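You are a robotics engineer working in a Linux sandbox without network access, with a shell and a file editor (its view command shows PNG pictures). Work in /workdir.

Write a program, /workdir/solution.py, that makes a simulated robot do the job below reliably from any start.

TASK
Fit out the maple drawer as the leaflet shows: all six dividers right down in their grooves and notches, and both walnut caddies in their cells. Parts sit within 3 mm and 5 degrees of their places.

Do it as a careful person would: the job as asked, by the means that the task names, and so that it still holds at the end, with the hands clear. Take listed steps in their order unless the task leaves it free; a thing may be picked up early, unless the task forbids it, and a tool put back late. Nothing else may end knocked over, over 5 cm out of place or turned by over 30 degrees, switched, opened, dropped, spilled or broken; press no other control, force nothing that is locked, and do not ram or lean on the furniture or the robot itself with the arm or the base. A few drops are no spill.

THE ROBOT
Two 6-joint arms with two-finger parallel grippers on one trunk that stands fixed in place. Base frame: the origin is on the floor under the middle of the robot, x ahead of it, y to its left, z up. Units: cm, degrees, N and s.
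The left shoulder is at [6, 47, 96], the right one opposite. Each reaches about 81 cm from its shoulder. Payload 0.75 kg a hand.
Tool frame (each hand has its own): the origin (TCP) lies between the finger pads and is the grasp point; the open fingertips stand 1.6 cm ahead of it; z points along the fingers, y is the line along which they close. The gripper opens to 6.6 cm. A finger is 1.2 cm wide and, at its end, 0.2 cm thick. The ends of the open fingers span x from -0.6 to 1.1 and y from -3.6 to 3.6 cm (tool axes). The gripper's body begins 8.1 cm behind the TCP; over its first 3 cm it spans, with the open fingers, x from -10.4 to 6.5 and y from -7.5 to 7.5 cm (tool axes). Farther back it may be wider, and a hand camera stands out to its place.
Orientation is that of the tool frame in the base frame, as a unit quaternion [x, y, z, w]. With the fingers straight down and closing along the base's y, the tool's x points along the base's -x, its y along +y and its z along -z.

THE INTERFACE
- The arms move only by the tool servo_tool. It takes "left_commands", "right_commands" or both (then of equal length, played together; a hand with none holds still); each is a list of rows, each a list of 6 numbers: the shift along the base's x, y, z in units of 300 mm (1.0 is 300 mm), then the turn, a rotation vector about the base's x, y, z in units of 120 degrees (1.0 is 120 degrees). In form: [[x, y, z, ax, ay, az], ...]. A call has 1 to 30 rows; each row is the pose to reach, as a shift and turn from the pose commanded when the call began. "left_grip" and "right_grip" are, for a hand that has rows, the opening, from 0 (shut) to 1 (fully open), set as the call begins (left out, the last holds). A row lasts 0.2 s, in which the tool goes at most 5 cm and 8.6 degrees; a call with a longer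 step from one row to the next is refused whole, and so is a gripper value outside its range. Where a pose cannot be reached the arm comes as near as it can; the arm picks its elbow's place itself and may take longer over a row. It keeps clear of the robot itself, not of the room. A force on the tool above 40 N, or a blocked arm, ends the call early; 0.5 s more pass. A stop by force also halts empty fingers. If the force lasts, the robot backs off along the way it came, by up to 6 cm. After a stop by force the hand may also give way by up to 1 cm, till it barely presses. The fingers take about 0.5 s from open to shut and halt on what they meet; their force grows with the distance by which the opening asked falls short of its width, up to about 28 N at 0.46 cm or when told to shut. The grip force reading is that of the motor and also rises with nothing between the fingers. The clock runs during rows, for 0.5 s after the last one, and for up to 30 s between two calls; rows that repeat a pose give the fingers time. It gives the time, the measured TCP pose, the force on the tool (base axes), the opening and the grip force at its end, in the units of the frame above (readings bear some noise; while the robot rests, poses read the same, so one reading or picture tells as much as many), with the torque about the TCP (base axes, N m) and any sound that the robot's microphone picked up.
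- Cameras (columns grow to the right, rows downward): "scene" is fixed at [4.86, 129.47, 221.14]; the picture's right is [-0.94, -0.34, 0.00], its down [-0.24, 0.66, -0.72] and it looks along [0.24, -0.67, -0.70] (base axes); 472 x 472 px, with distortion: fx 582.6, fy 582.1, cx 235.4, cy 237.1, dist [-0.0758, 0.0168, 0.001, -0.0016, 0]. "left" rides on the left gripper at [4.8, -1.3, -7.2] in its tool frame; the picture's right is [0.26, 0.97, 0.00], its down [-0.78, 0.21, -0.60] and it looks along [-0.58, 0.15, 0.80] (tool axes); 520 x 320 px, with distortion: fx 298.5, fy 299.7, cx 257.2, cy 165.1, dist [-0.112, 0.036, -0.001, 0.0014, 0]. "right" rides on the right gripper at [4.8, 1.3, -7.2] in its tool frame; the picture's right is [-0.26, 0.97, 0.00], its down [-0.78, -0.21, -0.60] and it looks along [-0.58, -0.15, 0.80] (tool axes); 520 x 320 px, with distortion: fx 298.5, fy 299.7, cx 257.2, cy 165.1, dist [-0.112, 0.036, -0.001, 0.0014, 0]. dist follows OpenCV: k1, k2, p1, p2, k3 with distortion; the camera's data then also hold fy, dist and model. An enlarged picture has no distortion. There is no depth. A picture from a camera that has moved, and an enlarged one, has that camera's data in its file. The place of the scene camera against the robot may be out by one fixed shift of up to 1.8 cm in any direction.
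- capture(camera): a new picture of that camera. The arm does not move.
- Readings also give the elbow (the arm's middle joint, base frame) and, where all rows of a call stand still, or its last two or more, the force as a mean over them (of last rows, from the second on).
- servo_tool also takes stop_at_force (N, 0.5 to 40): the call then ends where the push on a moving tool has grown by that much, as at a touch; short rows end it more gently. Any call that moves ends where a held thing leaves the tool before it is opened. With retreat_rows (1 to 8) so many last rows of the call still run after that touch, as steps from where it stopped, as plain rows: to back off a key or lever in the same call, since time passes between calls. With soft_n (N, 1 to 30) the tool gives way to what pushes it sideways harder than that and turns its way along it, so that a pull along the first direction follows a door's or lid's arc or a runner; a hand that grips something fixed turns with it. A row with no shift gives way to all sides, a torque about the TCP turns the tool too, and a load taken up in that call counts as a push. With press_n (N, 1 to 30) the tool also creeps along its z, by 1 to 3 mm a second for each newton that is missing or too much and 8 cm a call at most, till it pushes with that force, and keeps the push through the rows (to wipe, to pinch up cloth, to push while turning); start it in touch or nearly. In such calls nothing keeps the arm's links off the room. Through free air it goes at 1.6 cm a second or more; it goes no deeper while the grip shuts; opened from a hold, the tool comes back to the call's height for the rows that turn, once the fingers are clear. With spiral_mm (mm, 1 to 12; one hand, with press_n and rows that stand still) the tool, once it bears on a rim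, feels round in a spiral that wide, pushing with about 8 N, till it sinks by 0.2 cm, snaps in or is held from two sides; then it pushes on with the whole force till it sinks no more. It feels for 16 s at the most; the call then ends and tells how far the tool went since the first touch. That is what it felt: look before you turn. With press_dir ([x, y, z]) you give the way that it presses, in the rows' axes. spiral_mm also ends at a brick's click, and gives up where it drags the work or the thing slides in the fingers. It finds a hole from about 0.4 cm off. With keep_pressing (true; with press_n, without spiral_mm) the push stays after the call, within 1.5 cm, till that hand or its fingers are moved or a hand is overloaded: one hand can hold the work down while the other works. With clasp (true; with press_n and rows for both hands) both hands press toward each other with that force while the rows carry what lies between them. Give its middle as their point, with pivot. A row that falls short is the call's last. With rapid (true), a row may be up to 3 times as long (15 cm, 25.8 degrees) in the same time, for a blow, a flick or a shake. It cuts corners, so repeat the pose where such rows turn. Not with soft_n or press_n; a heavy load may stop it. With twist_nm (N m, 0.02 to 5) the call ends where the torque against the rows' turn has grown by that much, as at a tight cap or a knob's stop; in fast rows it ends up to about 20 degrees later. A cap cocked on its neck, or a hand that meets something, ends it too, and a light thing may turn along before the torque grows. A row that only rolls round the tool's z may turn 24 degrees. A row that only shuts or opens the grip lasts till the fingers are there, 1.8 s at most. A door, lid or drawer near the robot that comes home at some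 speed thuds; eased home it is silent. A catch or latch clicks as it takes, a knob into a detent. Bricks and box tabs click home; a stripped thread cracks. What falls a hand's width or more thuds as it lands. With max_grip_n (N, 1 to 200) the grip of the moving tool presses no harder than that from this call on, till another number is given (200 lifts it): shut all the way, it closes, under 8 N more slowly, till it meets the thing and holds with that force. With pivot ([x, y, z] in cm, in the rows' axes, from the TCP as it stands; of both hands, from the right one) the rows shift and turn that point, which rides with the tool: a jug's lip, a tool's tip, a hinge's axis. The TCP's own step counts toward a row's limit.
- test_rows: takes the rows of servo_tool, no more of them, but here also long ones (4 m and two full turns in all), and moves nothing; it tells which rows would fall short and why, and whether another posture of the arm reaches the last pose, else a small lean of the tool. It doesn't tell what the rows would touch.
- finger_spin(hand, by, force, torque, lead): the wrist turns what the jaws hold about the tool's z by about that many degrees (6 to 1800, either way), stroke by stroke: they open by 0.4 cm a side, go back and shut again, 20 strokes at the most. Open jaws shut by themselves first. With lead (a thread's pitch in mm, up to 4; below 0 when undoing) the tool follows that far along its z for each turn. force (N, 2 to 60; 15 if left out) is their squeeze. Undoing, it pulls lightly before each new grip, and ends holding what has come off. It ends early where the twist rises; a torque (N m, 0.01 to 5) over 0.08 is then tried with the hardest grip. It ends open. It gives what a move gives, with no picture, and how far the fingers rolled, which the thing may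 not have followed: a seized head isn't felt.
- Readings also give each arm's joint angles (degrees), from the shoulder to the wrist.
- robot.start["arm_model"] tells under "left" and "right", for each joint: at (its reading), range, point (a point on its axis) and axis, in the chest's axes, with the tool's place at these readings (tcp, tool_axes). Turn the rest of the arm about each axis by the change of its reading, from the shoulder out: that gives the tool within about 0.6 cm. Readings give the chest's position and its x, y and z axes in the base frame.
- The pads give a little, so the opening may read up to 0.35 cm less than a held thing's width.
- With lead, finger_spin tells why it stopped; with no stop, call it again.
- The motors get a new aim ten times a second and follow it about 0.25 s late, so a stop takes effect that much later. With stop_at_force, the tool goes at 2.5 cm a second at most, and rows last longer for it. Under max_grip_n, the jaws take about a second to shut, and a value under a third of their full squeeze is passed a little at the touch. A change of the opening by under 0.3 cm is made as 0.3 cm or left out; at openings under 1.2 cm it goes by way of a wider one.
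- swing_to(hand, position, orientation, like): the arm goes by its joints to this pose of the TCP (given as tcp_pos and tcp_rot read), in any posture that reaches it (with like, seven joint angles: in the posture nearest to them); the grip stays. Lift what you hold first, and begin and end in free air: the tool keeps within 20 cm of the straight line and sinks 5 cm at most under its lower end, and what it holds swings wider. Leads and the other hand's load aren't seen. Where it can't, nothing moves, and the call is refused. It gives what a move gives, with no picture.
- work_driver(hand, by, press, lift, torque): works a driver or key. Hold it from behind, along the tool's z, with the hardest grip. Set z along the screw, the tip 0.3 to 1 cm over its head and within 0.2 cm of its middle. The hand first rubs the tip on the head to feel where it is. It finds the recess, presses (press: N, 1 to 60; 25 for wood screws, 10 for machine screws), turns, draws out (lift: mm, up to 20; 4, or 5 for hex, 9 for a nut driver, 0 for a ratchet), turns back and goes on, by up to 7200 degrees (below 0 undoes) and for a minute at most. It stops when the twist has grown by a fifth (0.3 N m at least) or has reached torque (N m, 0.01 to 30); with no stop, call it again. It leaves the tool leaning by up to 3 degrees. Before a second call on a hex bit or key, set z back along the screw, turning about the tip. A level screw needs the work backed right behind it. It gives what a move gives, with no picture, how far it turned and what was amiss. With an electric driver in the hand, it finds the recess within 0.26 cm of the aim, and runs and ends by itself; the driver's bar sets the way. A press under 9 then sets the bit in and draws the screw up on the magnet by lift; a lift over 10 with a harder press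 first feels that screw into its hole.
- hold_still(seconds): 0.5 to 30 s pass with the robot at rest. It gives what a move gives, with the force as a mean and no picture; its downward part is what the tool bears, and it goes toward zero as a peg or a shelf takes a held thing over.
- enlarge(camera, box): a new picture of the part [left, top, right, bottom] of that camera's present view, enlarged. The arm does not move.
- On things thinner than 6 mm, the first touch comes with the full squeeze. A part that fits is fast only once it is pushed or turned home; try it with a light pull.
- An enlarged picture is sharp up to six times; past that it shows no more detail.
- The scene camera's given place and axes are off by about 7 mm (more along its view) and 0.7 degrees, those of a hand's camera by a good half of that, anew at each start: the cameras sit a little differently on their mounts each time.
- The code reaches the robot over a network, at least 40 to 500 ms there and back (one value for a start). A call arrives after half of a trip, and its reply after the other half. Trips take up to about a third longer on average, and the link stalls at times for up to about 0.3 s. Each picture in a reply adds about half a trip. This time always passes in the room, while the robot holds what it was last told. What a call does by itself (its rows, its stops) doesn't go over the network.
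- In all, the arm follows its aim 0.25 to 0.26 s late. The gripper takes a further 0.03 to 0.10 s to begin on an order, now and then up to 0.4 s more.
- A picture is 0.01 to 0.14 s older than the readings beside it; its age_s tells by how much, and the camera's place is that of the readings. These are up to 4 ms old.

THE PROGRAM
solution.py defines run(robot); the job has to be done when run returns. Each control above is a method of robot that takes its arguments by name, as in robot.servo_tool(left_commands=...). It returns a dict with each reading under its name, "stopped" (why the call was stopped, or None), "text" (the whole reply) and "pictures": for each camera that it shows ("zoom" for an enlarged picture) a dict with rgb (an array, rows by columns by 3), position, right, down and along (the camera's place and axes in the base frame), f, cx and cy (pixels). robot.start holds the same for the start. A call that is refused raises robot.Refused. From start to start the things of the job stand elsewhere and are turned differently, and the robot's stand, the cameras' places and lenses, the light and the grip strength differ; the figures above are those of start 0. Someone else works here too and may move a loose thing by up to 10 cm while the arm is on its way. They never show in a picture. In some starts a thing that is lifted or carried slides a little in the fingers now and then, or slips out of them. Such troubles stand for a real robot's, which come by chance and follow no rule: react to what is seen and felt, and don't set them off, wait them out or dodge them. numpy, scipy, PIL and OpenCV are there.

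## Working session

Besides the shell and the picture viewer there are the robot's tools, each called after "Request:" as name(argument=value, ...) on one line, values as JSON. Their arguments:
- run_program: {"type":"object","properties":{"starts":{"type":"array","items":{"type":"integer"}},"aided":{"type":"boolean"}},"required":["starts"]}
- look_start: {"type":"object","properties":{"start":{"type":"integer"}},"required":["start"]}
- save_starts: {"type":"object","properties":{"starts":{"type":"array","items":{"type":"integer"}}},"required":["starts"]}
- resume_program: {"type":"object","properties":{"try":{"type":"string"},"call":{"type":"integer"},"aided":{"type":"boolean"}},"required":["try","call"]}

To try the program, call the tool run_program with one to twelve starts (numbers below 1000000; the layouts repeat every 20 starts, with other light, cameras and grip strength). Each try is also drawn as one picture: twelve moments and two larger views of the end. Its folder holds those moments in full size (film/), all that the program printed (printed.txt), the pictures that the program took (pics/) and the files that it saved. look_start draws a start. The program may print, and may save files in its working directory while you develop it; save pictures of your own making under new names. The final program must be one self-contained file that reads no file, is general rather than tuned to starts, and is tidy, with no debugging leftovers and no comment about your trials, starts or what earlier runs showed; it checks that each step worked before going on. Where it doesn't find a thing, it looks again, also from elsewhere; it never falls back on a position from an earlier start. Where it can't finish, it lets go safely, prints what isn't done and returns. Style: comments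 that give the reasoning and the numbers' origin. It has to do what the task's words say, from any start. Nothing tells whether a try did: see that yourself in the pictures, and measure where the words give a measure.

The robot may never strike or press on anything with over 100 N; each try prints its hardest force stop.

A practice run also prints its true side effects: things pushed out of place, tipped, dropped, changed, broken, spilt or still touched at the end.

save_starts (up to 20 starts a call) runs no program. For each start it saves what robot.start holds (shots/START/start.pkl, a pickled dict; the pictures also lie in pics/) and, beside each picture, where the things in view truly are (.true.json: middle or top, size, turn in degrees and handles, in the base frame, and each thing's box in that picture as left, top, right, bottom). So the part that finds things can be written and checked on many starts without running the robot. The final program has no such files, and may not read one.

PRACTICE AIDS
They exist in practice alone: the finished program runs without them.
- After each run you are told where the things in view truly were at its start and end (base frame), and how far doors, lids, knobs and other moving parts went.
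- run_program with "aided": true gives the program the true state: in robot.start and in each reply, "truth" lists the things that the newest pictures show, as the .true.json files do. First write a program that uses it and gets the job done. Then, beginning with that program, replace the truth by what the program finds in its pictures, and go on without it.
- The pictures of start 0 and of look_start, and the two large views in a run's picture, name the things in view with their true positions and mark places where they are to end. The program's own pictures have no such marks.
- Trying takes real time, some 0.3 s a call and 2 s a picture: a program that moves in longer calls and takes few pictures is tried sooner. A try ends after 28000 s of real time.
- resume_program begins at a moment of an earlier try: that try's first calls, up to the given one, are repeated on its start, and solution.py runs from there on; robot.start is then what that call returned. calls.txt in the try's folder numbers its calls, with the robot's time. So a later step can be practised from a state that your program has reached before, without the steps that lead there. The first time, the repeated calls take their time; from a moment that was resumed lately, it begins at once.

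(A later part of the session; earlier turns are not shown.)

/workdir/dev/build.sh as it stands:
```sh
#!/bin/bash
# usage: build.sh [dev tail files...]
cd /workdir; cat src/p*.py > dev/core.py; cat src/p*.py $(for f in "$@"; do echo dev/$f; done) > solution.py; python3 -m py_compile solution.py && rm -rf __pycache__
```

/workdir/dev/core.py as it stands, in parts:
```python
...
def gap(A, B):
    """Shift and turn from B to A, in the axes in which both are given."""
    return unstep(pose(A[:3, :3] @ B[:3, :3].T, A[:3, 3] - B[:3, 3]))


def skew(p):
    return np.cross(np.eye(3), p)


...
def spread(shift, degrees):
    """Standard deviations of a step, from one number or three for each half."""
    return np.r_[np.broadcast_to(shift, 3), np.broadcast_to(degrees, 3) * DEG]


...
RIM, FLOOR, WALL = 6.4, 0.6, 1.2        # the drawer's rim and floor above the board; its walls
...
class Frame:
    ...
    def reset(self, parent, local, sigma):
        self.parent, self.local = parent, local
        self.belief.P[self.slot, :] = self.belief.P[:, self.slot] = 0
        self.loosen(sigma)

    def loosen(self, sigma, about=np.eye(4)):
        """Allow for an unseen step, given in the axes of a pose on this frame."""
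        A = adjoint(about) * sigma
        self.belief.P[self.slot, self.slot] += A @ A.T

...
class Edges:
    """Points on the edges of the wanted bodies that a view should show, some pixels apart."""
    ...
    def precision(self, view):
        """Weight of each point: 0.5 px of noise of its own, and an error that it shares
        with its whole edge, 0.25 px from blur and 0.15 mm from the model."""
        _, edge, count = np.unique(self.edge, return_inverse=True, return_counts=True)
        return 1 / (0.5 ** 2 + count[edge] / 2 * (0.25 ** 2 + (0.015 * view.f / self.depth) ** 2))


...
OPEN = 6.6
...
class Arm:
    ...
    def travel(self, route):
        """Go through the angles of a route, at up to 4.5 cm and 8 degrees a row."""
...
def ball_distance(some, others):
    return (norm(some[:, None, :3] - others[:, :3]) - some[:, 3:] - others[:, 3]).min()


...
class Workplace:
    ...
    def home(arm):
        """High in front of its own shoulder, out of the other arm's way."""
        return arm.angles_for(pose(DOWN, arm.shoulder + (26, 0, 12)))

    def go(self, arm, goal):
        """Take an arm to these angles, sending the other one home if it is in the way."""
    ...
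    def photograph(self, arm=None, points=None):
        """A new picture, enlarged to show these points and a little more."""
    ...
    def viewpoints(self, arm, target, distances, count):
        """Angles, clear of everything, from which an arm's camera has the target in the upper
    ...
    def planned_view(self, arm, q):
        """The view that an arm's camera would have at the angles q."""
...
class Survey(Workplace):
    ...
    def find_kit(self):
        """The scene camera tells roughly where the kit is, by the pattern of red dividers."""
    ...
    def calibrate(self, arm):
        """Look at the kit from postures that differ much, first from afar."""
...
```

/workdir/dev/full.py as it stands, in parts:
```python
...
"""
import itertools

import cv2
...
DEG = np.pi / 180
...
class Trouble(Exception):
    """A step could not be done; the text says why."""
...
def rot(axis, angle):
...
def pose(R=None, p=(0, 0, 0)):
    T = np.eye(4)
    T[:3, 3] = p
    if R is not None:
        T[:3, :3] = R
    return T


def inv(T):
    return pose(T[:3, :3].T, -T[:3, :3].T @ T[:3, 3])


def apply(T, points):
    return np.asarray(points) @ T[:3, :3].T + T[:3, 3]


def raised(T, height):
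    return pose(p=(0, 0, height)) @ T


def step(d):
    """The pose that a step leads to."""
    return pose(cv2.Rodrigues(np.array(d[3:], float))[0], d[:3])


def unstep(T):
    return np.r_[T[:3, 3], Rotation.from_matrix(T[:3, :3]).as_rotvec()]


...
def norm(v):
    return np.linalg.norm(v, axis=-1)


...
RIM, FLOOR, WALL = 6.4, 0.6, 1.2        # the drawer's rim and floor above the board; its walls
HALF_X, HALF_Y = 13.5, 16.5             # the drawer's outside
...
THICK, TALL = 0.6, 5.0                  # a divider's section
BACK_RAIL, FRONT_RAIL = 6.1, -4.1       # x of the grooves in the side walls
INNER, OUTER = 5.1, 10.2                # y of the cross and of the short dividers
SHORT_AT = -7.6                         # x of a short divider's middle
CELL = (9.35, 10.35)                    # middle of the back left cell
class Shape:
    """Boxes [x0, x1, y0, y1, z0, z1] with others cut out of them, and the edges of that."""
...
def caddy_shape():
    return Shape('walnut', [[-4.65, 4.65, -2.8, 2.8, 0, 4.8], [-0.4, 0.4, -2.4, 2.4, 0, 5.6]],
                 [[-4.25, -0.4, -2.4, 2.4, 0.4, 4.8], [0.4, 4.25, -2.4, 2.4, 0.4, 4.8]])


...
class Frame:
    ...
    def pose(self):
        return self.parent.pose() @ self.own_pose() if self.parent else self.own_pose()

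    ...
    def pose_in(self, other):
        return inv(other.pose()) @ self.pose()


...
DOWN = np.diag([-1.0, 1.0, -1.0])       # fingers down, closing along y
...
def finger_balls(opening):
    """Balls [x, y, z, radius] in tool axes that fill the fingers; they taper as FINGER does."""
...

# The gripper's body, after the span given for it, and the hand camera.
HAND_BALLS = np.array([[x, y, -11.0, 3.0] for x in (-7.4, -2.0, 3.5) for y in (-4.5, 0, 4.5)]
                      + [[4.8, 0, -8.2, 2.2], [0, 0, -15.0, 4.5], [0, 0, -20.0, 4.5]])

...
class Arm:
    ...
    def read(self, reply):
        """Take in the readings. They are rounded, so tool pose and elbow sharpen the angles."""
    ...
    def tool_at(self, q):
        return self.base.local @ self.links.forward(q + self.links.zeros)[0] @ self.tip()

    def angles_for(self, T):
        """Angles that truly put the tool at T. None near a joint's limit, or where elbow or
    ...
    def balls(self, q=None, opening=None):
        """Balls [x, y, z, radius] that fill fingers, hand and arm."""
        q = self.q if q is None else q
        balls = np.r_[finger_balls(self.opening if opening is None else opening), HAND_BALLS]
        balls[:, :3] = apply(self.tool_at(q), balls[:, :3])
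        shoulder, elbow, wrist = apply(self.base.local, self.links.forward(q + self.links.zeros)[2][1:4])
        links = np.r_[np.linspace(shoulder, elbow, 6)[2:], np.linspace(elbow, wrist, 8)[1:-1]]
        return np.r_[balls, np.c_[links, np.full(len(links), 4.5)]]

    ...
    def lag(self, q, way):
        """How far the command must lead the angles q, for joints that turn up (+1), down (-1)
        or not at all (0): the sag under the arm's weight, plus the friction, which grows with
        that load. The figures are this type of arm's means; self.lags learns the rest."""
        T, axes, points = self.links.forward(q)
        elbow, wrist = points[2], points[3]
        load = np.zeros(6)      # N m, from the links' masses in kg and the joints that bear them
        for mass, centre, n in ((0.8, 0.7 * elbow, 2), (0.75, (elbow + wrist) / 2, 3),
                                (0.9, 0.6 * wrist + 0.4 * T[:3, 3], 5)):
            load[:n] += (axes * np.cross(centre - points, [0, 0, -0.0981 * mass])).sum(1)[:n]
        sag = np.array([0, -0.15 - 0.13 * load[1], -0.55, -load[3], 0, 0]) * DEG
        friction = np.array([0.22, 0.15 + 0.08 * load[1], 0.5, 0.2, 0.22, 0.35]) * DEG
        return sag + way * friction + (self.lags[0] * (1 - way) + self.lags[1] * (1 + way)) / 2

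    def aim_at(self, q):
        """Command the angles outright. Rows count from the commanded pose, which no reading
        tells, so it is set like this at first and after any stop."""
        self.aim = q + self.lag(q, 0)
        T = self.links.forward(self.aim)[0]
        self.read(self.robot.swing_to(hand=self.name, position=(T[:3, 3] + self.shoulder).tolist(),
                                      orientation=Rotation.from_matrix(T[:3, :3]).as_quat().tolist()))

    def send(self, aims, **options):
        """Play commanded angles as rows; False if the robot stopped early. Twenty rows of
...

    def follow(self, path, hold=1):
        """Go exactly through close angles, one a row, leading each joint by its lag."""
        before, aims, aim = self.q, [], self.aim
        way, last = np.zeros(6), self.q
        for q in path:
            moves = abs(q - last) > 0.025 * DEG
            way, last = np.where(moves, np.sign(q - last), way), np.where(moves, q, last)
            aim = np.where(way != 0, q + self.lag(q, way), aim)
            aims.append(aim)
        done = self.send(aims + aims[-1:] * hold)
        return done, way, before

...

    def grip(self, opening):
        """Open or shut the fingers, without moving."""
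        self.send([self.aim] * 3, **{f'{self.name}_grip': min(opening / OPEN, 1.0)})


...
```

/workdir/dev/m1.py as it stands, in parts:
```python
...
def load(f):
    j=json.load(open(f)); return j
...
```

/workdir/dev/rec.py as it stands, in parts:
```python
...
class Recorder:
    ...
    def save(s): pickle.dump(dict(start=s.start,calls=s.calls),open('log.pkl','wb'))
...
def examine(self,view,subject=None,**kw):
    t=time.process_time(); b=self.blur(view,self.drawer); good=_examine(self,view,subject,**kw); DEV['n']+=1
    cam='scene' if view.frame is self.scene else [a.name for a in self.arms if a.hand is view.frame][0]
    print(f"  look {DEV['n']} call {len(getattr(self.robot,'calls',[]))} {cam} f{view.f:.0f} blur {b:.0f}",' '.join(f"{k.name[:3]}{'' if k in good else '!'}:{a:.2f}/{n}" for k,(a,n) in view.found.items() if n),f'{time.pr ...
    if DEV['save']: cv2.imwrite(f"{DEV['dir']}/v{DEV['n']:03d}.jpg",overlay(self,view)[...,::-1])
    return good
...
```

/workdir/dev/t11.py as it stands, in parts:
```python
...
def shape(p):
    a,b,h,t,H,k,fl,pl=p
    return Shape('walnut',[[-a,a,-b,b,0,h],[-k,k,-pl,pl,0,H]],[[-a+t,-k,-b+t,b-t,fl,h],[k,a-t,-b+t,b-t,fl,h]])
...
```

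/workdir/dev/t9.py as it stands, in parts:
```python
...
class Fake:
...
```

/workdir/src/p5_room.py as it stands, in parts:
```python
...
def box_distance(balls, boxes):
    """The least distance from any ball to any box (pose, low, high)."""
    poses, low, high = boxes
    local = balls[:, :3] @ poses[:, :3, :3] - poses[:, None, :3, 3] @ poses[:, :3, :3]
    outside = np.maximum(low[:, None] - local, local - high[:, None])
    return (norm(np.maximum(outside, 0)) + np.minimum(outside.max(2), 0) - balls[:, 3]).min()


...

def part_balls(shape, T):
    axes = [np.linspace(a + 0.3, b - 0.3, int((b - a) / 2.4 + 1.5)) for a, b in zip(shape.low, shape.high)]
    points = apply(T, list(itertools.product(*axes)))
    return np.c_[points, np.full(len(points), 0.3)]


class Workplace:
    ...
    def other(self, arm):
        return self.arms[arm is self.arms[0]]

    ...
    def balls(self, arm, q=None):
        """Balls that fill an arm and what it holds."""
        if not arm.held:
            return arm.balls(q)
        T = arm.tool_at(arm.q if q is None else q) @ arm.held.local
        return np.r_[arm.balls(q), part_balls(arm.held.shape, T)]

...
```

```bash
cd /workdir/src; python3 - <<'E'
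import re
def sub(f,a,b):
    s=open(f).read(); assert s.count(a)==1,(f,a,s.count(a)); open(f,'w').write(s.replace(a,b))
sub('p1_model.py',"""    return Shape('walnut', [[-4.65, 4.65, -2.8, 2.8, 0, 4.8], [-0.4, 0.4, -2.4, 2.4, 0, 5.6]],
                 [[-4.25, -0.4, -2.4, 2.4, 0.4, 4.8], [0.4, 4.25, -2.4, 2.4, 0.4, 4.8]])""",
"""    \"\"\"Its x runs along the raised partition, by which it is held like a divider.\"\"\"
    return Shape('walnut', [[-2.8, 2.8, -4.65, 4.65, 0, 4.6], [-2.4, 2.4, -0.4, 0.4, 0, 5.6]],
                 [[-2.4, 2.4, -4.25, -0.4, 0.4, 4.6], [-2.4, 2.4, 0.4, 4.25, 0.4, 4.6]])""")
sub('p4_arm.py',"""# The gripper's body, after the span given for it, and the hand camera.
HAND_BALLS = np.array([[x, y, -11.0, 3.0] for x in (-7.4, -2.0, 3.5) for y in (-4.5, 0, 4.5)]
                      + [[4.8, 0, -8.2, 2.2], [0, 0, -15.0, 4.5], [0, 0, -20.0, 4.5]])""",
"""# The rest of the hand, as the other hand's camera shows it: the fingers' rail, the housing
# and its bracket, the camera on either side, motor and wrist.
HAND_BALLS = np.array([[0.6, y, -10.0, 2.6] for y in (-5, 0, 5)] + [[-8.0, 0, -10.8, 3.2], [-4.0, 0, -12.0, 2.5]]
                      + [[5.3, y, -8.3, 1.5] for y in (-1.3, 1.3)] + [[0, 0, -14.5, 3.5], [0, 0, -20.0, 4.0]])""")
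s=open('p4_arm.py').read()
a=s.index("        sag = np.array([0, -0.15"); b=s.index("    def aim_at")
s=s[:a]+"""        sag = np.array([0, -0.15 - 0.13 * load[1], -0.6, -load[3], -0.08, 0]) * DEG
        friction = np.array([0.26, 0.15 + 0.08 * load[1], 0.34, 0.12, 0.14, 0.22]) * DEG
        return sag + self.lags[0] + way * (friction + self.lags[1])

"""+s[b:]
a=s.index("    def follow(self"); b=s.index("    def grip(self")
s=s[:a]+'''    def line(self, A, B, pace=0.3, free=True):
        """Take the tool along the straight line from A to B, pace cm a row, leading each joint
        by its lag. Where it ends in free air, what is left over improves the lags; only in
        part, since the joints stick and slip by some 0.15 degrees at random."""
        whole, before = unstep(inv(A) @ B), self.q
        count = int(max(norm(whole[:3]), 12 * norm(whole[3:])) / pace) + 2
        aims, way, last = [self.aim], np.zeros(6), before
        for share in np.linspace(0, 1, count + 1)[1:]:
            q = self.angles_for(A @ step(share * whole))
            if q is None:
                raise Trouble(f'the {self.name} arm does not reach')
            moves = abs(q - last) > 0.04 * DEG
            way, last = np.where(moves, np.sign(q - last), way), np.where(moves, q, last)
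            aims.append(np.where(way != 0, q + self.lag(q, way), aims[-1]))
        if not self.send(aims[1:] + aims[-1:]):
            raise Trouble(f'the {self.name} arm was stopped')
        if free:
            left = np.clip(q - self.q, -0.5 * DEG, 0.5 * DEG) * abs(way)
            self.lags += [0.25 * left, 0.08 * way * left]

'''+s[b:]
open('p4_arm.py','w').write(s)
E
cat > p7_plan.py <<'E'
# ---------------------------------------------------------------- planning

AJAR = 2.6      # the opening with which the fingers pass a plate: 9 mm to spare on each side
LIFT = 8.6      # this far above its place, a part clears the drawer's rim by over 2 cm
HALF_TURN = pose(rot(Z, np.pi))


@functools.lru_cache(maxsize=None)
def grasps(shape):
    """Costs and tool poses, in a part's axes, for pinching its upright plate from above.
    Leaning along the plate gains reach. Off the middle, the part may turn in the fingers."""
    solid = np.tile(np.eye(4), (len(shape.boxes), 1, 1)), shape.boxes[:, 0], shape.boxes[:, 1]
    pad = np.array([[x, 0, z, 0] for x in (-0.4, 0.45, 1.3) for z in (0, 1.4)])
    found = []
    for along, lean, flip in itertools.product(np.arange(-9, 9.1, 0.75), range(-40, 41, 5), (0, np.pi)):
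        # The middle of the pads, 4 mm off the tool's axis, comes 1 cm below the top edge.
        G = pose(rot(Y, lean * DEG) @ rot(Z, flip) @ DOWN, (along, 0, shape.high[Z] - 1)) @ pose(p=(-0.4, 0, 0))
        if (box_distance(moved(G, np.r_[finger_balls(AJAR), HAND_BALLS]), solid) > 0.4
                and all(box_distance(point[None], solid) < 0 for point in moved(G, pad))):
            found.append(((along / 4) ** 2 + (lean / 28) ** 2, G))
    return found


def strain(arm, T):
    """How near to a straight elbow, a straight wrist or a limit the arm is between T and above it."""
    cost = 0
    for height in (LIFT, 0):
        q = arm.angles_for(raised(T, height))
        if q is None:
            return np.inf
        bends = np.array([q[2] - arm.links.crank, q[4]]) / DEG
        cost += (np.maximum(38 - bends, 0) ** 2).sum() / 150 + (q[3] / 2) ** 2 + (q[5] / 2.8) ** 8
    return cost


class Planner(Survey):
    """Choosing hands and grasps. Neither arm reaches everything, so a part may have to be
    stood down in the drawer's middle by one hand and taken on by the other."""

    def crowding(self, arm, T, boxes):
        room = min(box_distance(arm.balls(arm.angles_for(raised(T, height)), AJAR), boxes) for height in (0, LIFT))
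        return (max(1.2 - room, 0) / 0.5) ** 2 if room > 0.35 else np.inf

    def leg(self, part, start, goals):
        """The cheapest (cost, arm, grasp, goal) for one move; poses are in the drawer's axes."""
        K, boxes, options = self.drawer.pose(), self.boxes(without=[part]), []
        for arm, (cost, G) in itertools.product(self.arms, grasps(part.shape)):
            cost += strain(arm, K @ start @ G)
            if cost < np.inf:
                options += [(cost + strain(arm, K @ goal @ G), arm, G, goal) for goal in goals]
        best = np.inf, None, None, None
        for cost, arm, G, goal in sorted(options, key=lambda option: option[0]):
            if cost >= best[0]:
                break
            cost += self.crowding(arm, K @ start @ G, boxes) + self.crowding(arm, K @ goal @ G, boxes)
            if cost < best[0]:
                best = cost, arm, G, goal
        return best

    def stands(self, part):
        """Where a part can stand for a while: a divider on the floor of a lane or cell, a
        caddy on top of a crossing."""
        if part.name == 'caddy':
            spots = itertools.product((FRONT_RAIL, BACK_RAIL), (-INNER, INNER), [FLOOR + TALL])
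        else:
            spots = itertools.product(((FRONT_RAIL + WALL - HALF_X) / 2, (FRONT_RAIL + BACK_RAIL) / 2), [0], [FLOOR])
        boxes = self.boxes(without=[part])
        poses = [pose(rot(Z, turn * DEG), spot) for spot in spots for turn in range(0, 360, 10)]
        return [P for P in poses if box_distance(part_balls(part.shape, self.drawer.pose() @ raised(P, 0.5), 0.6),
                                                 boxes) > 0.4]

    def plan(self, part, goals):
        """The next move towards one of the goals, with the cost of all the way."""
        start = part.pose_in(self.drawer)
        best = self.leg(part, start, goals)
        if best[0] > RELAY:
            onward = [(self.leg(part, stand, goals)[0], stand) for stand in self.stands(part)]
            for rest, stand in sorted(onward, key=lambda option: option[0]):
                if RELAY + rest >= best[0]:
                    break
                cost, *move = self.leg(part, start, [stand])
                if RELAY + rest + cost < best[0]:
                    best = RELAY + rest + cost, *move
        return best


RELAY = 6.0     # the cost of a second move: about that of a grasp 10 cm off the middle


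E
python3 - <<'E'
def sub(f,a,b):
    s=open(f).read(); assert s.count(a)==1,(f,a,s.count(a)); open(f,'w').write(s.replace(a,b))
sub('p0_head.py',"import itertools\n","import functools\nimport itertools\n")
sub('p0_head.py',"def raised(T, height):",'''def moved(T, balls):
    """Balls are rows [x, y, z, radius]."""
    return np.c_[apply(T, balls[:, :3]), balls[:, 3]]


def raised(T, height):''')
sub('p4_arm.py',"""        balls = np.r_[finger_balls(self.opening if opening is None else opening), HAND_BALLS]
        balls[:, :3] = apply(self.tool_at(q), balls[:, :3])
""","""        balls = moved(self.tool_at(q), np.r_[finger_balls(self.opening if opening is None else opening), HAND_BALLS])
""")
sub('p5_room.py',"""def part_balls(shape, T):
    axes = [np.linspace(a + 0.3, b - 0.3, int((b - a) / 2.4 + 1.5)) for a, b in zip(shape.low, shape.high)]""",
"""def part_balls(shape, T, spacing=2.4):
    axes = [np.linspace(a + 0.3, b - 0.3, int((b - a - 0.6) / spacing + 1.9)) for a, b in zip(shape.low, shape.high)]""")
E
cd ../dev; cat > t15.py <<'E'
from t9 import *
import sys
for s in map(int,sys.argv[1:]):
    d=pickle.load(open(f'../shots/{s}/start.pkl','rb')); w=Planner(Fake(d))
    th=json.load(open(f'../shots/{s}/pics/000_scene.true.json'))['things']
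    tr=[t for t in th if t['name']=='maple drawer'][0]['centre']; w.board.local=pose(p=(tr[0],tr[1],75.2))
    for c,t in zip(w.caddies,[t for t in th if t['name']=='walnut caddy']):
        c.local=pose(rot(Z,(t['yaw']+90)*DEG),(t['centre'][0]-tr[0],t['centre'][1]-tr[1],0)); w.known.append(c)
    q=rot(Z,np.pi/2); sym=lambda P:[P,P@HALF_TURN]
    G=[sym(pose(q,(BACK_RAIL,0,FLOOR))),sym(pose(q,(FRONT_RAIL,0,FLOOR))),[pose(p=(0,INNER,FLOOR))],[pose(p=(0,-INNER,FLOOR))],[pose(p=(SHORT_AT,OUTER,FLOOR))],[pose(p=(SHORT_AT,-OUTER,FLOOR))],sym(pose(p=(CELL[0],-CELL[1],FLOOR))),sym(pose(p=(*CELL,FLOOR)))]
    print('start',s,tr[:2])
    for part,goals in zip(w.dividers+w.caddies,G):
        for k in range(3):
            t=time.time(); cost,arm,g,to=w.plan(part,goals)
            if arm is None: print('   ',part.name,'NO PLAN'); part.local=goals[0]; break
            K=w.drawer.pose(); qs=[arm.angles_for(raised(K@P@g,h))/DEG for P,h in ((part.local,LIFT),(to,LIFT))]
            fin=any(to is x for x in goals)
            print(f"    {part.name[:10]:10s} {cost:5.1f} {arm.name:5s} s {g[0,3]:5.1f} lean {np.arctan2(g[0,2],-g[2,2])/DEG:4.0f} camlow {g[2,0]<-.01:d} bend",[round(x[2]-arm.links.crank/DEG) for x in qs],'q4-6',qs[0][3:].round(),qs[1][3:].round(),'' if fin else f'STAND {to[:3,3]} {np.arctan2(to[1,0],to[0,0])/DEG:.0f}',f'{time.time()-t:.0f}s')
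            part.local=to
            if fin: break
E
cat ../src/p*.py rec.py > full.py; (python3 t15.py 0 1 4 2 7 > /tmp/a.txt &  python3 t15.py 6 17 8 16 11 > /tmp/b.txt; wait); cat /tmp/a.txt /tmp/b.txt
```

```text
start 0 [51.5, -1.5]
    two-notch   12.8 left  s  -8.7 lean   40 camlow 1 bend [115, 28] q4-6 [-66.  27.  96.] [ 38.  68. -72.]  1s
    four-notch   1.4 left  s  -2.6 lean   20 camlow 1 bend [82, 33] q4-6 [-16.  47.  45.] [ 15.  71. -50.]  0s
    cross divi   7.4 right s  -7.1 lean   30 camlow 0 bend [103, 28] q4-6 [ -36.   32. -114.] [ -27.   72. -114.]  3s
    cross divi   0.5 right s  -0.4 lean   15 camlow 1 bend [84, 33] q4-6 [-8. 48. 28.] [-11.  74.  47.]  0s
    short divi   8.8 right s  -0.4 lean  -15 camlow 0 bend [58, 24] q4-6 [ 3. 87. 13.] [15. 88. 96.] STAND [-8.2  0.   0.6] -50 1s
    short divi   0.8 left  s   1.1 lean   20 camlow 1 bend [42, 64] q4-6 [-1. 61.  3.] [-18.  58.  58.]  0s
    short divi   1.6 right s   0.4 lean    0 camlow 0 bend [76, 56] q4-6 [ 0. 66.  8.] [ 0. 75. 43.]  0s
    caddy        9.1 left  s  -1.1 lean   20 camlow 0 bend [68, 33] q4-6 [ -6.  88. -16.] [ 18.  80. 118.] STAND [-4.1  5.1  5.6] -100 5s
    caddy        2.2 right s  -0.3 lean  -35 camlow 1 bend [35, 40] q4-6 [ 22.  59. -42.] [-26.  54.  50.]  0s
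    caddy        5.5 left  s   0.3 lean   35 camlow 1 bend [77, 28] q4-6 [-22.  31.  36.] [-26.  60.  49.]  0s
start 1 [41.5, -1.5]
    two-notch    1.3 left  s   1.9 lean  -25 camlow 0 bend [65, 37] q4-6 [10. 91. 22.] [ 20.  65. 127.]  0s
    four-notch   0.1 left  s  -0.4 lean    5 camlow 1 bend [87, 37] q4-6 [-4. 58. 40.] [  3.  79. -35.]  0s
    cross divi   2.7 right s  -0.4 lean   20 camlow 1 bend [102, 26] q4-6 [-19.  40.  52.] [-18.  79.  63.]  0s
    cross divi   0.0 right s   0.4 lean    0 camlow 0 bend [93, 48] q4-6 [ 0. 59. 26.] [ 0. 79. 48.]  0s
    short divi   6.2 right s   0.4 lean    0 camlow 0 bend [98, 52] q4-6 [ 0. 57. 18.] [  0.  77. 109.] STAND [-8.2  0.   0.6] -50 1s
    short divi   0.0 left  s   0.4 lean    0 camlow 0 bend [37, 71] q4-6 [ 0. 84. 11.] [ 0. 68. 54.]  0s
    short divi   1.6 right s   0.4 lean    0 camlow 0 bend [101, 79] q4-6 [ 0. 56. 10.] [ 0. 66. 51.]  0s
    caddy        6.4 left  s  -0.4 lean    0 camlow 0 bend [117, 41] q4-6 [ 0. 54. 80.] [ -0.  88. -65.] STAND [-4.1  5.1  5.6] 60 6s
    caddy        0.3 right s   0.4 lean   15 camlow 1 bend [37, 51] q4-6 [ 1. 74. -2.] [-11.  66.  45.]  0s
    caddy        0.3 left  s  -0.4 lean   10 camlow 1 bend [64, 37] q4-6 [  8.  65. -53.] [-7. 77. 44.]  0s
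start 4 [36.5, -1.5]
    two-notch    0.9 left  s   1.1 lean  -15 camlow 0 bend [88, 39] q4-6 [ 8. 73. 26.] [ 10.  71. 137.]  0s
    four-notch   0.0 left  s   0.4 lean    0 camlow 0 bend [92, 40] q4-6 [ 0. 60. 40.] [ -0.  82. -28.]  0s
    cross divi   0.8 right s  -0.4 lean   10 camlow 1 bend [105, 30] q4-6 [-9. 48. 46.] [-9. 82. 63.]  0s
    cross divi   0.0 right s   0.4 lean    0 camlow 0 bend [104, 60] q4-6 [ 0. 56. 30.] [ 0. 73. 53.]  0s
    short divi   4.6 right s  -1.1 lean   15 camlow 1 bend [122, 23] q4-6 [-11.  37.  34.] [-14.  85.  74.]  0s
    short divi   1.6 right s   0.4 lean    0 camlow 0 bend [112, 87] q4-6 [ 0. 53. 12.] [ 0. 62. 57.]  0s
    caddy        6.1 left  s   0.4 lean    0 camlow 0 bend [103, 53] q4-6 [ 0. 57. 68.] [ -0.  82. -51.] STAND [-4.1  5.1  5.6] -110 7s
    caddy        0.1 right s  -0.4 lean  -10 camlow 1 bend [40, 60] q4-6 [ 1. 78. -8.] [-8. 67. 46.]  0s
    caddy        0.0 left  s  -0.4 lean    0 camlow 0 bend [74, 40] q4-6 [ 0. 67. 46.] [ 0. 83. 43.]  0s
start 2 [36.5, 8.5]
    two-notch    0.0 left  s   0.4 lean    0 camlow 0 bend [110, 50] q4-6 [ 0. 54. 19.] [ -0.  78. -43.]  0s
    four-notch   0.0 left  s   0.4 lean    0 camlow 0 bend [105, 73] q4-6 [ 0. 55. 27.] [ -0.  68. -34.]  0s
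    cross divi   7.0 right s  -0.4 lean   10 camlow 1 bend [87, 36] q4-6 [-9. 55. 56.] [  4.  75. -24.] STAND [-8.2  0.   0.6] 90 5s
    cross divi   0.6 left  s  -0.4 lean    0 camlow 0 bend [80, 79] q4-6 [ -0.  65. -30.] [  -0.   65. -132.]  0s
    cross divi   0.5 right s  -0.4 lean   10 camlow 1 bend [97, 32] q4-6 [-9. 51. 51.] [-9. 81. 63.]  0s
    short divi   7.0 right s   0.4 lean   10 camlow 1 bend [105, 32] q4-6 [-8. 48. 44.] [-3. 76. 20.] STAND [-8.2  0.   0.6] 50 2s
    short divi   0.1 left  s   0.4 lean    0 camlow 0 bend [81, 101] q4-6 [  0.  65. 109.] [ 0. 58. 51.]  0s
    short divi   1.6 right s   0.4 lean    0 camlow 0 bend [105, 60] q4-6 [ 0. 55. 28.] [ 0. 73. 63.]  0s
    caddy        2.1 left  s  -0.4 lean   25 camlow 0 bend [114, 27] q4-6 [ -9.  74. -16.] [ -22.   74. -119.]  0s
    caddy        0.0 left  s  -0.4 lean    0 camlow 0 bend [103, 66] q4-6 [ -0.  57. -26.] [ 0. 71. 35.]  0s
start 7 [41.5, 8.5]
    two-notch    0.1 left  s   0.4 lean    5 camlow 1 bend [103, 39] q4-6 [-2. 51. 18.] [  4.  79. -49.]  0s
    four-notch   0.0 left  s   0.4 lean    0 camlow 0 bend [95, 64] q4-6 [ 0. 59. 24.] [ -0.  72. -39.]  0s
    cross divi   7.5 right s  -1.1 lean   15 camlow 1 bend [83, 37] q4-6 [-14.  53.  56.] [  8.  70. -31.] STAND [-8.2  0.   0.6] 90 4s
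    cross divi   0.7 left  s  -0.4 lean    5 camlow 0 bend [67, 73] q4-6 [ -3.  74. -33.] [  -4.   64. -133.]  0s
    cross divi   1.8 right s  -0.4 lean   20 camlow 1 bend [95, 27] q4-6 [-20.  44.  57.] [-18.  78.  63.]  0s
    short divi   7.8 right s   1.1 lean   20 camlow 1 bend [101, 37] q4-6 [-18.  40.  49.] [-6. 63. 17.] STAND [-8.2  0.   0.6] 50 2s
    short divi   0.1 left  s   0.4 lean    0 camlow 0 bend [73, 93] q4-6 [  0.  68. 104.] [ 0. 60. 45.]  0s
    short divi   1.6 right s   0.4 lean    0 camlow 0 bend [94, 50] q4-6 [ 0. 59. 25.] [ 0. 78. 58.]  0s
    caddy        7.6 left  s  -0.4 lean    0 camlow 0 bend [116, 40] q4-6 [ -0.  54. -27.] [ -0.  88. -45.] STAND [-4.1 -5.1  5.6] 80 4s
    caddy        1.5 right s   0.3 lean   30 camlow 1 bend [58, 32] q4-6 [ 16.  51. -33.] [-25.  67.  59.]  0s
    caddy        0.0 left  s  -0.4 lean    0 camlow 0 bend [83, 50] q4-6 [ -0.  64. -76.] [ 0. 78. 32.]  0s
start 6 [36.5, 13.5]
    two-notch    0.0 left  s   0.4 lean    0 camlow 0 bend [113, 64] q4-6 [ 0. 53. 10.] [ -0.  72. -47.]  0s
    four-notch   0.0 left  s   0.4 lean    0 camlow 0 bend [110, 85] q4-6 [ 0. 54. 20.] [ -0.  63. -38.]  0s
    cross divi   5.3 left  s  -6.4 lean   30 camlow 1 bend [30, 114] q4-6 [-30.  78.  81.] [-41.  43.  92.]  0s
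    cross divi   4.4 right s   0.3 lean   40 camlow 1 bend [103, 28] q4-6 [-56.  43. 102.] [-40.  74.  80.]  0s
    short divi   8.9 right s   1.1 lean   25 camlow 1 bend [105, 29] q4-6 [-30.  40.  71.] [-10.  63.  25.] STAND [-8.2  0.   0.6] 50 2s
    short divi   0.1 left  s   0.4 lean    0 camlow 0 bend [92, 109] q4-6 [  0.  60. 106.] [ 0. 55. 45.]  0s
    short divi   1.6 right s   0.4 lean    0 camlow 0 bend [99, 41] q4-6 [ 0. 57. 35.] [ 0. 82. 65.]  0s
    caddy        0.6 left  s  -0.4 lean   15 camlow 0 bend [120, 40] q4-6 [-11.  63. -36.] [ -12.   73. -125.]  0s
    caddy        0.0 left  s   0.4 lean    0 camlow 0 bend [94, 75] q4-6 [-0. 60. -1.] [ 0. 68. 30.]  0s
start 17 [41.5, 13.5]
    two-notch    0.0 left  s   0.4 lean    0 camlow 0 bend [102, 49] q4-6 [ 0. 56.  9.] [ -0.  78. -51.]  0s
    four-notch   0.0 left  s   0.4 lean    0 camlow 0 bend [99, 76] q4-6 [ 0. 57. 17.] [ -0.  67. -43.]  0s
    cross divi   7.0 left  s  -7.1 lean   35 camlow 0 bend [26, 111] q4-6 [ -34.   76. -101.] [-50.  40. -84.]  5s
    cross divi   5.9 right s  -7.1 lean   35 camlow 0 bend [103, 30] q4-6 [-48.  43. -83.] [ -35.   75. -100.]  0s
    short divi  10.1 right s   1.1 lean   30 camlow 1 bend [100, 29] q4-6 [-36.  37.  72.] [-11.  57.  22.] STAND [-8.2  0.   0.6] 50 2s
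    short divi   0.1 left  s   0.4 lean    0 camlow 0 bend [84, 101] q4-6 [  0.  63. 100.] [ 0. 58. 39.]  0s
    short divi   1.9 right s  -0.4 lean    5 camlow 1 bend [94, 34] q4-6 [-3. 55. 35.] [-4. 83. 63.]  0s
    caddy        2.9 left  s   0.4 lean  -20 camlow 0 bend [97, 27] q4-6 [11. 75. 27.] [ -16.   75. -128.]  0s
    caddy        0.0 left  s   0.4 lean    0 camlow 0 bend [71, 60] q4-6 [ -0.  69. -12.] [ 0. 74. 27.]  0s
start 8 [36.5, 3.5]
    two-notch    0.1 left  s  -0.3 lean    0 camlow 0 bend [107, 34] q4-6 [ 0. 55. 27.] [ -0.  85. -40.]  0s
    four-notch   0.0 left  s   0.4 lean    0 camlow 0 bend [99, 59] q4-6 [ 0. 57. 34.] [ -0.  74. -31.]  0s
    cross divi   5.1 right s   0.3 lean   40 camlow 1 bend [112, 27] q4-6 [-60.  39. 104.] [-39.  74.  80.]  0s
    cross divi   0.0 right s   0.4 lean    0 camlow 0 bend [97, 43] q4-6 [ 0. 58. 36.] [ 0. 81. 56.]  0s
    short divi   6.2 right s   0.4 lean    0 camlow 0 bend [104, 40] q4-6 [ 0. 56. 29.] [ 0. 82. 16.] STAND [-8.2  0.   0.6] 50 2s
    short divi   0.2 left  s   0.4 lean    0 camlow 0 bend [68, 91] q4-6 [  0.  70. 112.] [ 0. 61. 55.]  0s
    short divi   1.6 right s   0.4 lean    0 camlow 0 bend [109, 75] q4-6 [ 0. 54. 20.] [ 0. 67. 60.]  0s
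    caddy        6.2 left  s   0.4 lean   -5 camlow 0 bend [123, 37] q4-6 [ -3.  57. -25.] [  -5.   88. -106.] STAND [-4.1 -5.1  5.6] -170 6s
    caddy        0.0 right s  -0.4 lean   -5 camlow 1 bend [51, 39] q4-6 [-4. 80. 52.] [-4. 80. 47.]  0s
    caddy        0.0 left  s  -0.4 lean    0 camlow 0 bend [88, 55] q4-6 [ -0.  62. -84.] [ 0. 76. 39.]  0s
start 16 [41.5, 3.5]
    two-notch    0.7 left  s   0.4 lean  -15 camlow 0 bend [83, 37] q4-6 [ 5. 76. 19.] [ 12.  73. 130.]  0s
    four-notch   0.0 left  s   0.4 lean    0 camlow 0 bend [89, 48] q4-6 [ 0. 61. 30.] [ -0.  79. -36.]  0s
    cross divi   6.5 right s  -7.1 lean   35 camlow 0 bend [112, 28] q4-6 [-51.  39. -82.] [ -35.   75. -101.]  4s
    cross divi   0.1 right s  -0.4 lean    5 camlow 1 bend [92, 36] q4-6 [-3. 55. 36.] [-4. 81. 54.]  0s
    short divi   6.2 right s   0.4 lean    5 camlow 1 bend [98, 37] q4-6 [-3. 53. 28.] [-1. 79. 12.] STAND [-8.2  0.   0.6] 50 1s
    short divi   0.1 left  s   0.4 lean    0 camlow 0 bend [59, 83] q4-6 [  0.  74. 107.] [ 0. 64. 50.]  0s
    short divi   1.6 right s   0.4 lean    0 camlow 0 bend [99, 66] q4-6 [ 0. 57. 18.] [ 0. 71. 55.]  0s
    caddy        7.0 left  s   1.1 lean  -10 camlow 0 bend [111, 34] q4-6 [ 2. 64.  9.] [  8.  85. 123.] STAND [-4.1 -5.1  5.6] 70 5s
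    caddy        0.5 right s   0.4 lean   15 camlow 1 bend [56, 33] q4-6 [  4.  66. -17.] [-11.  75.  47.]  0s
    caddy        0.0 left  s  -0.4 lean    0 camlow 0 bend [76, 36] q4-6 [ 0. 66. 18.] [ 0. 85. 36.]  0s
start 11 [36.5, -6.5]
    two-notch    1.5 left  s   1.9 lean  -25 camlow 0 bend [72, 36] q4-6 [13. 87. 29.] [ 18.  64. 134.]  0s
    four-notch   0.2 left  s  -0.4 lean   10 camlow 1 bend [91, 36] q4-6 [-9. 54. 54.] [  5.  75. -29.]  0s
    cross divi   0.0 right s   0.4 lean    0 camlow 0 bend [103, 43] q4-6 [ 0. 56. 30.] [ 0. 81. 56.]  0s
    cross divi   0.0 right s   0.4 lean    0 camlow 0 bend [109, 73] q4-6 [ 0. 54. 22.] [ 0. 68. 49.]  0s
    short divi   0.0 right s   0.4 lean    0 camlow 0 bend [112, 39] q4-6 [ 0. 53. 13.] [ 0. 83. 65.]  0s
    short divi   1.7 right s   0.4 lean    0 camlow 0 bend [114, 97] q4-6 [ 0. 53.  3.] [ 0. 59. 52.]  0s
    caddy        6.1 left  s   0.4 lean   -5 camlow 0 bend [117, 36] q4-6 [ 4. 57. 42.] [ 5. 89. 99.] STAND [-4.1  5.1  5.6] 40 7s
    caddy        0.0 right s   0.4 lean    0 camlow 0 bend [45, 62] q4-6 [ 0. 86. 20.] [ 0. 73. 37.]  0s
    caddy        0.3 left  s   0.4 lean  -10 camlow 1 bend [99, 36] q4-6 [-12.  56.  85.] [-8. 78. 51.]  0s
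```

```bash
cd /workdir/src; python3 - <<'E'
def sub(f,a,b):
    s=open(f).read(); assert s.count(a)==1,(f,a,s.count(a)); open(f,'w').write(s.replace(a,b))
sub('p7_plan.py','''        boxes = self.boxes(without=[part])
        poses = [pose(rot(Z, turn * DEG), spot) for spot in spots for turn in range(0, 360, 10)]
        return [P for P in poses if box_distance(part_balls(part.shape, self.drawer.pose() @ raised(P, 0.5), 0.6),
                                                 boxes) > 0.4]
''','''        boxes = self.boxes(without=[part])
        for spot, turn in itertools.product(spots, range(0, 360, 10)):
            P = pose(rot(Z, turn * DEG), spot)
            room = box_distance(part_balls(part.shape, self.drawer.pose() @ raised(P, 1), 0.6), boxes)
            if room > 0.4:
                yield 3 * max(1 - room, 0), P
''')
sub('p7_plan.py','''        """Where a part can stand for a while: a divider on the floor of a lane or cell, a
        caddy on top of a crossing."""''','''        """Where a part can stand for a while, with a cost where that is tight: a divider on
        the floor of a lane or cell, a caddy on top of a crossing."""''')
sub('p7_plan.py',"[(self.leg(part, stand, goals)[0], stand) for stand in self.stands(part)]","[(tight + self.leg(part, stand, goals)[0], stand) for tight, stand in self.stands(part)]")
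E
cat > p8_fit.py <<'E'
# ---------------------------------------------------------------- handling

class Fitter(Planner):
    """Taking a part, carrying it, and putting it in while the other hand's camera watches."""

    def take(self, arm, part, grasp):
        def over(height):
            return raised(part.pose() @ grasp, height)

        self.go(arm, arm.angles_for(over(LIFT)))
        self.examine(self.photograph(arm), part)
        arm.grip(AJAR)
        arm.line(over(LIFT), over(3.4), 0.9)
        arm.line(over(3.4), over(0), 0.6)
        arm.grip(0)
        print('   opening', arm.opening, gap(arm.tool.pose(), over(0)) * [10, 10, 10, 57, 57, 57])
        # The pads set the plate's plane. Within it, the pose is as good as the approach was.
        start = over(0)
        part.reset(arm.tool, inv(grasp), np.zeros(6))
        part.loosen(spread((0.25, 0.02, 0.25), (0.3, 1.5, 0.3)), grasp)
        arm.held = part
        arm.line(start, raised(start, 2), 0.4, free=False)
        arm.line(raised(start, 2), raised(start, LIFT), 0.9)

    def station(self, arm, part, place):
        """Send the other arm to where its camera tells most about the held part."""
        watcher, K = self.other(arm), self.drawer.pose()
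        lowered = self.balls(arm, arm.angles_for(K @ place @ inv(part.local)))
        prior = np.diag(spread(0.3, 1.5) ** -2)
        ends = [np.c_[np.eye(3), -skew(corner)] for corner in part.shape.corners]

        def doubt(q):
            view = self.planned_view(watcher, q)
            edges = Edges(view, self.known, [part], 5)
            C = np.linalg.inv(prior + edges.slope.T * edges.precision(view) @ edges.slope)
            return sum(np.trace(A @ C @ A.T) for A in ends)

        size = part.shape.high[X]
        options = [q for q in self.viewpoints(watcher, apply(K @ place, (0, 0, 6)), (18 + size / 2, 32 + size / 2), 60)
                   if ball_distance(watcher.balls(q), lowered) > 6]
        for q in sorted(options, key=doubt)[:5]:
            route = self.route(watcher, q)
            if route and watcher.travel(route):
                return

    def watch(self, arm, part, slip=1.0):
        """Measure the held part against the drawer. Gives its pose in the drawer's axes."""
        part.loosen(slip * spread((0.08, 0.005, 0.08), (0.05, 1.0, 0.05)), inv(part.local))
        corners = apply(part.pose(), part.shape.corners * [1.15, 1.15, 1])
        corners = np.r_[corners, corners - (0, 0, 3)]
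        seen = [part in self.examine(self.photograph(camera, corners), part) for camera in (self.other(arm), None)]
        return part.pose_in(self.drawer)

    def insert(self, arm, part, goal):
        """Grooves and notches have lead-ins at their sides, but lengthwise there is half a
        millimetre of play and no lead-in. So one end goes in first, short of its groove's back,
        is pushed against that, and then the rest is lowered."""
        K, half = self.drawer.pose(), part.shape.high[X]
        if part.name == 'caddy':
            side, lean = np.sign(goal[X, X]), 0         # towards the back wall
        elif part.name == 'short divider':
            side, lean = -1, 0                          # the end without the notch
        else:
            side, lean = np.sign(apply(inv(K @ goal), arm.shoulder)[X]), 0.6 / half
        corner = pose(p=(side * half, 0, 0))

        def tool(depth, shift, leaning):
            P = goal @ pose(p=(side * shift, 0, RIM - FLOOR - depth)) @ corner @ pose(rot(Y, side * lean * leaning))
            return self.drawer.pose() @ P @ inv(corner) @ inv(part.local)

        def depths(tag):
            before = part.pose_in(self.drawer)
            P = self.watch(arm, part)
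            ends = [apply(inv(goal) @ Q, [(side * half, 0, 0), (-side * half, 0, 0)]) for Q in (before, P)]
            ends = [np.c_[side * e[:, 0] - [half, -half], e[:, 1], RIM - FLOOR - e[:, 2]] * 10 for e in ends]
            G = inv(part.local)
            print(f'   {tag:8s}', *ends[0].round(1), '->', *ends[1].round(1), f'lean {np.arctan2(G[0,2],-G[2,2])/DEG:.1f}', G[:3, 3])
            return ends[1][:, 2] / 10

        high, hover, engaged = (FLOOR - RIM + RIM - FLOOR - 2.8, -0.17, 1), (-0.55, -0.17, 1), (0.55, -0.17, 1)
        pushed, level, entered = (0.55, 0.35, 1), (0.7, 0.35, 0), (1.6, 0.15, 0)
        self.go(arm, arm.angles_for(tool(*high)))
        self.station(arm, part, goal)
        depths('high')
        for attempt in range(4):
            arm.line(arm.tool.pose(), tool(*high))
            arm.line(tool(*high), tool(*hover), 0.4)
            depths('hover')
            arm.line(tool(*hover), tool(*engaged), free=False)
            if depths('engaged')[0] < 0.25:
                continue
            arm.line(tool(*engaged), tool(*pushed), free=False)
            depths('pushed')
            arm.line(tool(*pushed), tool(*level), free=False)
            if depths('level').min() < 0.25:
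                continue
            arm.line(tool(*level), tool(*entered), free=False)
            if depths('entered').min() < 1.0:
                continue
            break
        arm.line(tool(*entered), tool(3.6, 0, 0), 0.4, free=False)
        depths('half')
        arm.line(tool(3.6, 0, 0), tool(6.0, 0, 0), 0.4, free=False)
        depths('down')

    def set_down(self, arm, part, place):
        def tool(height):
            return self.drawer.pose() @ raised(place, height) @ inv(part.local)

        top = RIM + 2.8 - place[Z, 3]
        self.go(arm, arm.angles_for(tool(top)))
        self.station(arm, part, place)
        self.watch(arm, part)
        arm.line(tool(top), tool(0.7), 0.6)
        print('   over', gap(self.watch(arm, part), place) * [10, 10, 10, 57, 57, 57])
        arm.line(tool(0.7), tool(-0.2), free=False)
        print('   down', gap(self.watch(arm, part), place) * [10, 10, 10, 57, 57, 57])

    def release(self, arm, part):
        part.reset(self.drawer, part.pose_in(self.drawer), spread(0.15, 1.0))
        arm.held = None
        arm.grip(AJAR)
        start = arm.tool.pose()
        arm.line(start, raised(start, 3.5), 0.5)
        arm.line(raised(start, 3.5), raised(start, 7.5), 1.0)
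        arm.grip(OPEN)
        corners = apply(part.pose(), part.shape.corners * [1.15, 1.15, 1])
        for camera in (self.other(arm), None, arm):
            self.examine(self.photograph(camera, corners if camera is not arm else None), part)

    def fit_in(self, part, goals):
        for _ in range(3):
            cost, arm, grasp, place = self.plan(part, goals)
            print(part.name, f'cost {cost:.1f}', arm.name, grasp[:3, 3], place[:3, 3])
            self.take(arm, part, grasp)
            final = any(place is goal for goal in goals)
            (self.insert if final else self.set_down)(arm, part, place)
            self.release(arm, part)
            print('   left at', gap(part.pose_in(self.drawer), place) * [10, 10, 10, 57, 57, 57])
            if final:
                return


def places():
    """Where each part belongs, in the leaflet's order. Rails and caddies fit either way round."""
    def both_ways(P):
        return [P, P @ HALF_TURN]
    return ([both_ways(pose(rot(Z, np.pi / 2), (x, 0, FLOOR))) for x in (BACK_RAIL, FRONT_RAIL)]
            + [[pose(p=(x, side * y, FLOOR))] for x, y in ((0, INNER), (SHORT_AT, OUTER)) for side in (1, -1)]
            + [both_ways(pose(p=(CELL[X], side * CELL[Y], FLOOR))) for side in (-1, 1)])


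E
cd ../dev; cat > e6.py <<'E'
def run(robot):
    rec=Recorder(robot)
    try: main(rec)
    finally: rec.save()
def main(robot):
    w=Fitter(robot); print('kit',w.find_kit()!=[],unstep(w.board.pose()))
    for a in w.arms: w.calibrate(a)
    for part,goals in list(zip(w.dividers,places()))[:3]:
        w.fit_in(part,goals)
    for a in w.arms: w.go(a,w.home(a)); print(a.lags/DEG)
E
./build.sh rec.py e6.py
```

```text
(no output)
```

Request:
run_program(starts=[4], aided=true)

```text
start 4: the program crashed; ended at 269 s after 131 calls; force stops 1, the hardest at 54 N; side effects: insert rail back is still touched; picture: runs/009_start4/film.png
truly, at the start (base frame, cm): four-notch divider middle [36.5, 21.0, 77.7], turned 0.0 degrees; long two-notch divider middle [36.5, 26.5, 77.7], turned 0.0 degrees; cross divider middle [36.5, -24.0, 77.7], turned 0.0 degrees; short divider middle [36.5, -35.0, 77.7], turned 0.0 degrees; walnut caddy middle [39.0, 34.2, 78.0], turned -43.0 degrees; cross divider middle [36.5, -29.5, 77.7], turned 0.0 degrees; short divider middle [36.5, -40.5, 77.7], turned 0.0 degrees; walnut caddy middle [50.7, 34.8, 78.0], turned 121.0 degrees; maple drawer middle [36.5, -1.5, 78.4], turned -90.0 degrees; drawer kit board middle [36.5, -1.5, 75.2], turned -90.0 degrees; drawer leaflet middle [71.3, -11.5, 87.3], turned -69.0 degrees
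truly, at the end (base frame, cm): four-notch divider middle [36.5, 21.0, 77.7], turned 0.0 degrees; long two-notch divider middle [43.1, -1.0, 83.9], turned 90.0 degrees; cross divider middle [36.5, -24.0, 77.7], turned 0.0 degrees; short divider middle [36.5, -35.0, 77.7], turned 0.0 degrees; walnut caddy middle [39.0, 34.2, 78.0], turned -43.0 degrees; cross divider middle [36.5, -29.5, 77.7], turned 0.0 degrees; short divider middle [36.5, -40.5, 77.7], turned 0.0 degrees; walnut caddy middle [50.7, 34.8, 78.0], turned 121.0 degrees; maple drawer middle [36.5, -1.5, 78.4], turned -90.0 degrees; drawer kit board middle [36.5, -1.5, 75.2], turned -90.0 degrees; drawer leaflet middle [71.3, -11.5, 87.3], turned -69.0 degrees
17 two:0.82/126 fou!:0.10/10 cro!:0.08/12 0.3s
  look 53 call 117 scene f2388 blur 0 dra:0.78/10 two:0.76/101 fou:0.81/15 cro!:0.74/3 0.1s
   engaged  [-0.4  0.6  6.7] [-0.2  0.9 -3.9] -> [0.2 0.7 4.2] [ 0.3  0.7 -1.6] lean -23.5 [1.7  0.08 3.89]
  look 54 call 119 right f411 blur 0 dra!:0.22/8 two:0.83/123 fou!:0.13/7 cro!:0.03/11 0.3s
  look 55 call 120 scene f2388 blur 0 dra:0.75/14 two:0.73/104 fou:0.86/17 cro!:0.82/1 0.1s
   pushed   [2.8 0.1 5. ] [ 3.   0.1 -6. ] -> [2.8 0.  4. ] [ 2.9 -0.4 -5.3] lean -23.8 [1.72 0.09 3.86]
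  look 56 call 122 right f419 blur 0 dra!:0.20/14 two:0.79/125 fou!:0.11/9 cro!:0.06/10 0.3s
  look 57 call 123 scene f2388 blur 0 dra:0.79/12 two:0.76/98 fou:0.87/19 cro!:0.87/1 0.1s
   level    [ 4.3 -0.1  7.6] [ 4.3 -0.9  7.7] -> [4.9 0.2 3.2] [ 5.  -1.2 13.2] lean -25.6 [1.78 0.09 3.86]
  look 58 call 125 right f424 blur 0 dra!:0.24/22 two:0.80/114 fou!:0.11/11 cro!:0.05/10 0.3s
  look 59 call 126 scene f2388 blur 0 dra:0.77/16 two:0.76/95 fou:0.86/21 cro!:0.87/3 0.1s
   entered  [ 1.   0.3 15.4] [ 1.   1.6 16.8] -> [2.6 0.1 2. ] [ 4.   1.9 31.2] lean -30.7 [1.88 0.09 3.75]
  look 60 call 128 right f427 blur 0 dra!:0.26/24 two:0.79/121 fou!:0.11/11 cro!:0.00/9 0.3s
  look 61 call 129 scene f2408 blur 0 dra:0.66/14 two:0.78/86 fou:0.85/20 cro!:0.86/1 0.1s
   half     [ 0.1 -3.8 18. ] [ 0.1 -5.8 15.2] -> [ 2.2 -3.9  2.1] [ 3.7 -5.7 32.6] lean -36.8 [1.98 0.09 3.63]
The left arm stopped: stopped in row 3 (left hand): the force on the tool passed its limit at 54 N (the readings are from after the stop); the commanded pose is now the measured one
Traceback (most recent call last):
  File "solution.py", line 1328, in run
    try: main(rec)
         ~~~~^^^^^
  File "solution.py", line 1334, in main
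    w.fit_in(part,goals)
    ~~~~~~~~^^^^^^^^^^^^
  File "solution.py", line 1281, in fit_in
    (self.insert if final else self.set_down)(arm, part, place)
    ~~~~~~~~~~~~~~~~~~~~~~~~~~~~~~~~~~~~~~~~~^^^^^^^^^^^^^^^^^^
  File "solution.py", line 1247, in insert
    arm.line(tool(3.6, 0, 0), tool(6.0, 0, 0), 0.4, free=False)
    ~~~~~~~~^^^^^^^^^^^^^^^^^^^^^^^^^^^^^^^^^^^^^^^^^^^^^^^^^^^
  File "solution.py", line 743, in line
    raise Trouble(f'the {self.name} arm was stopped')
<run_path>.Trouble: the left arm was stopped
```

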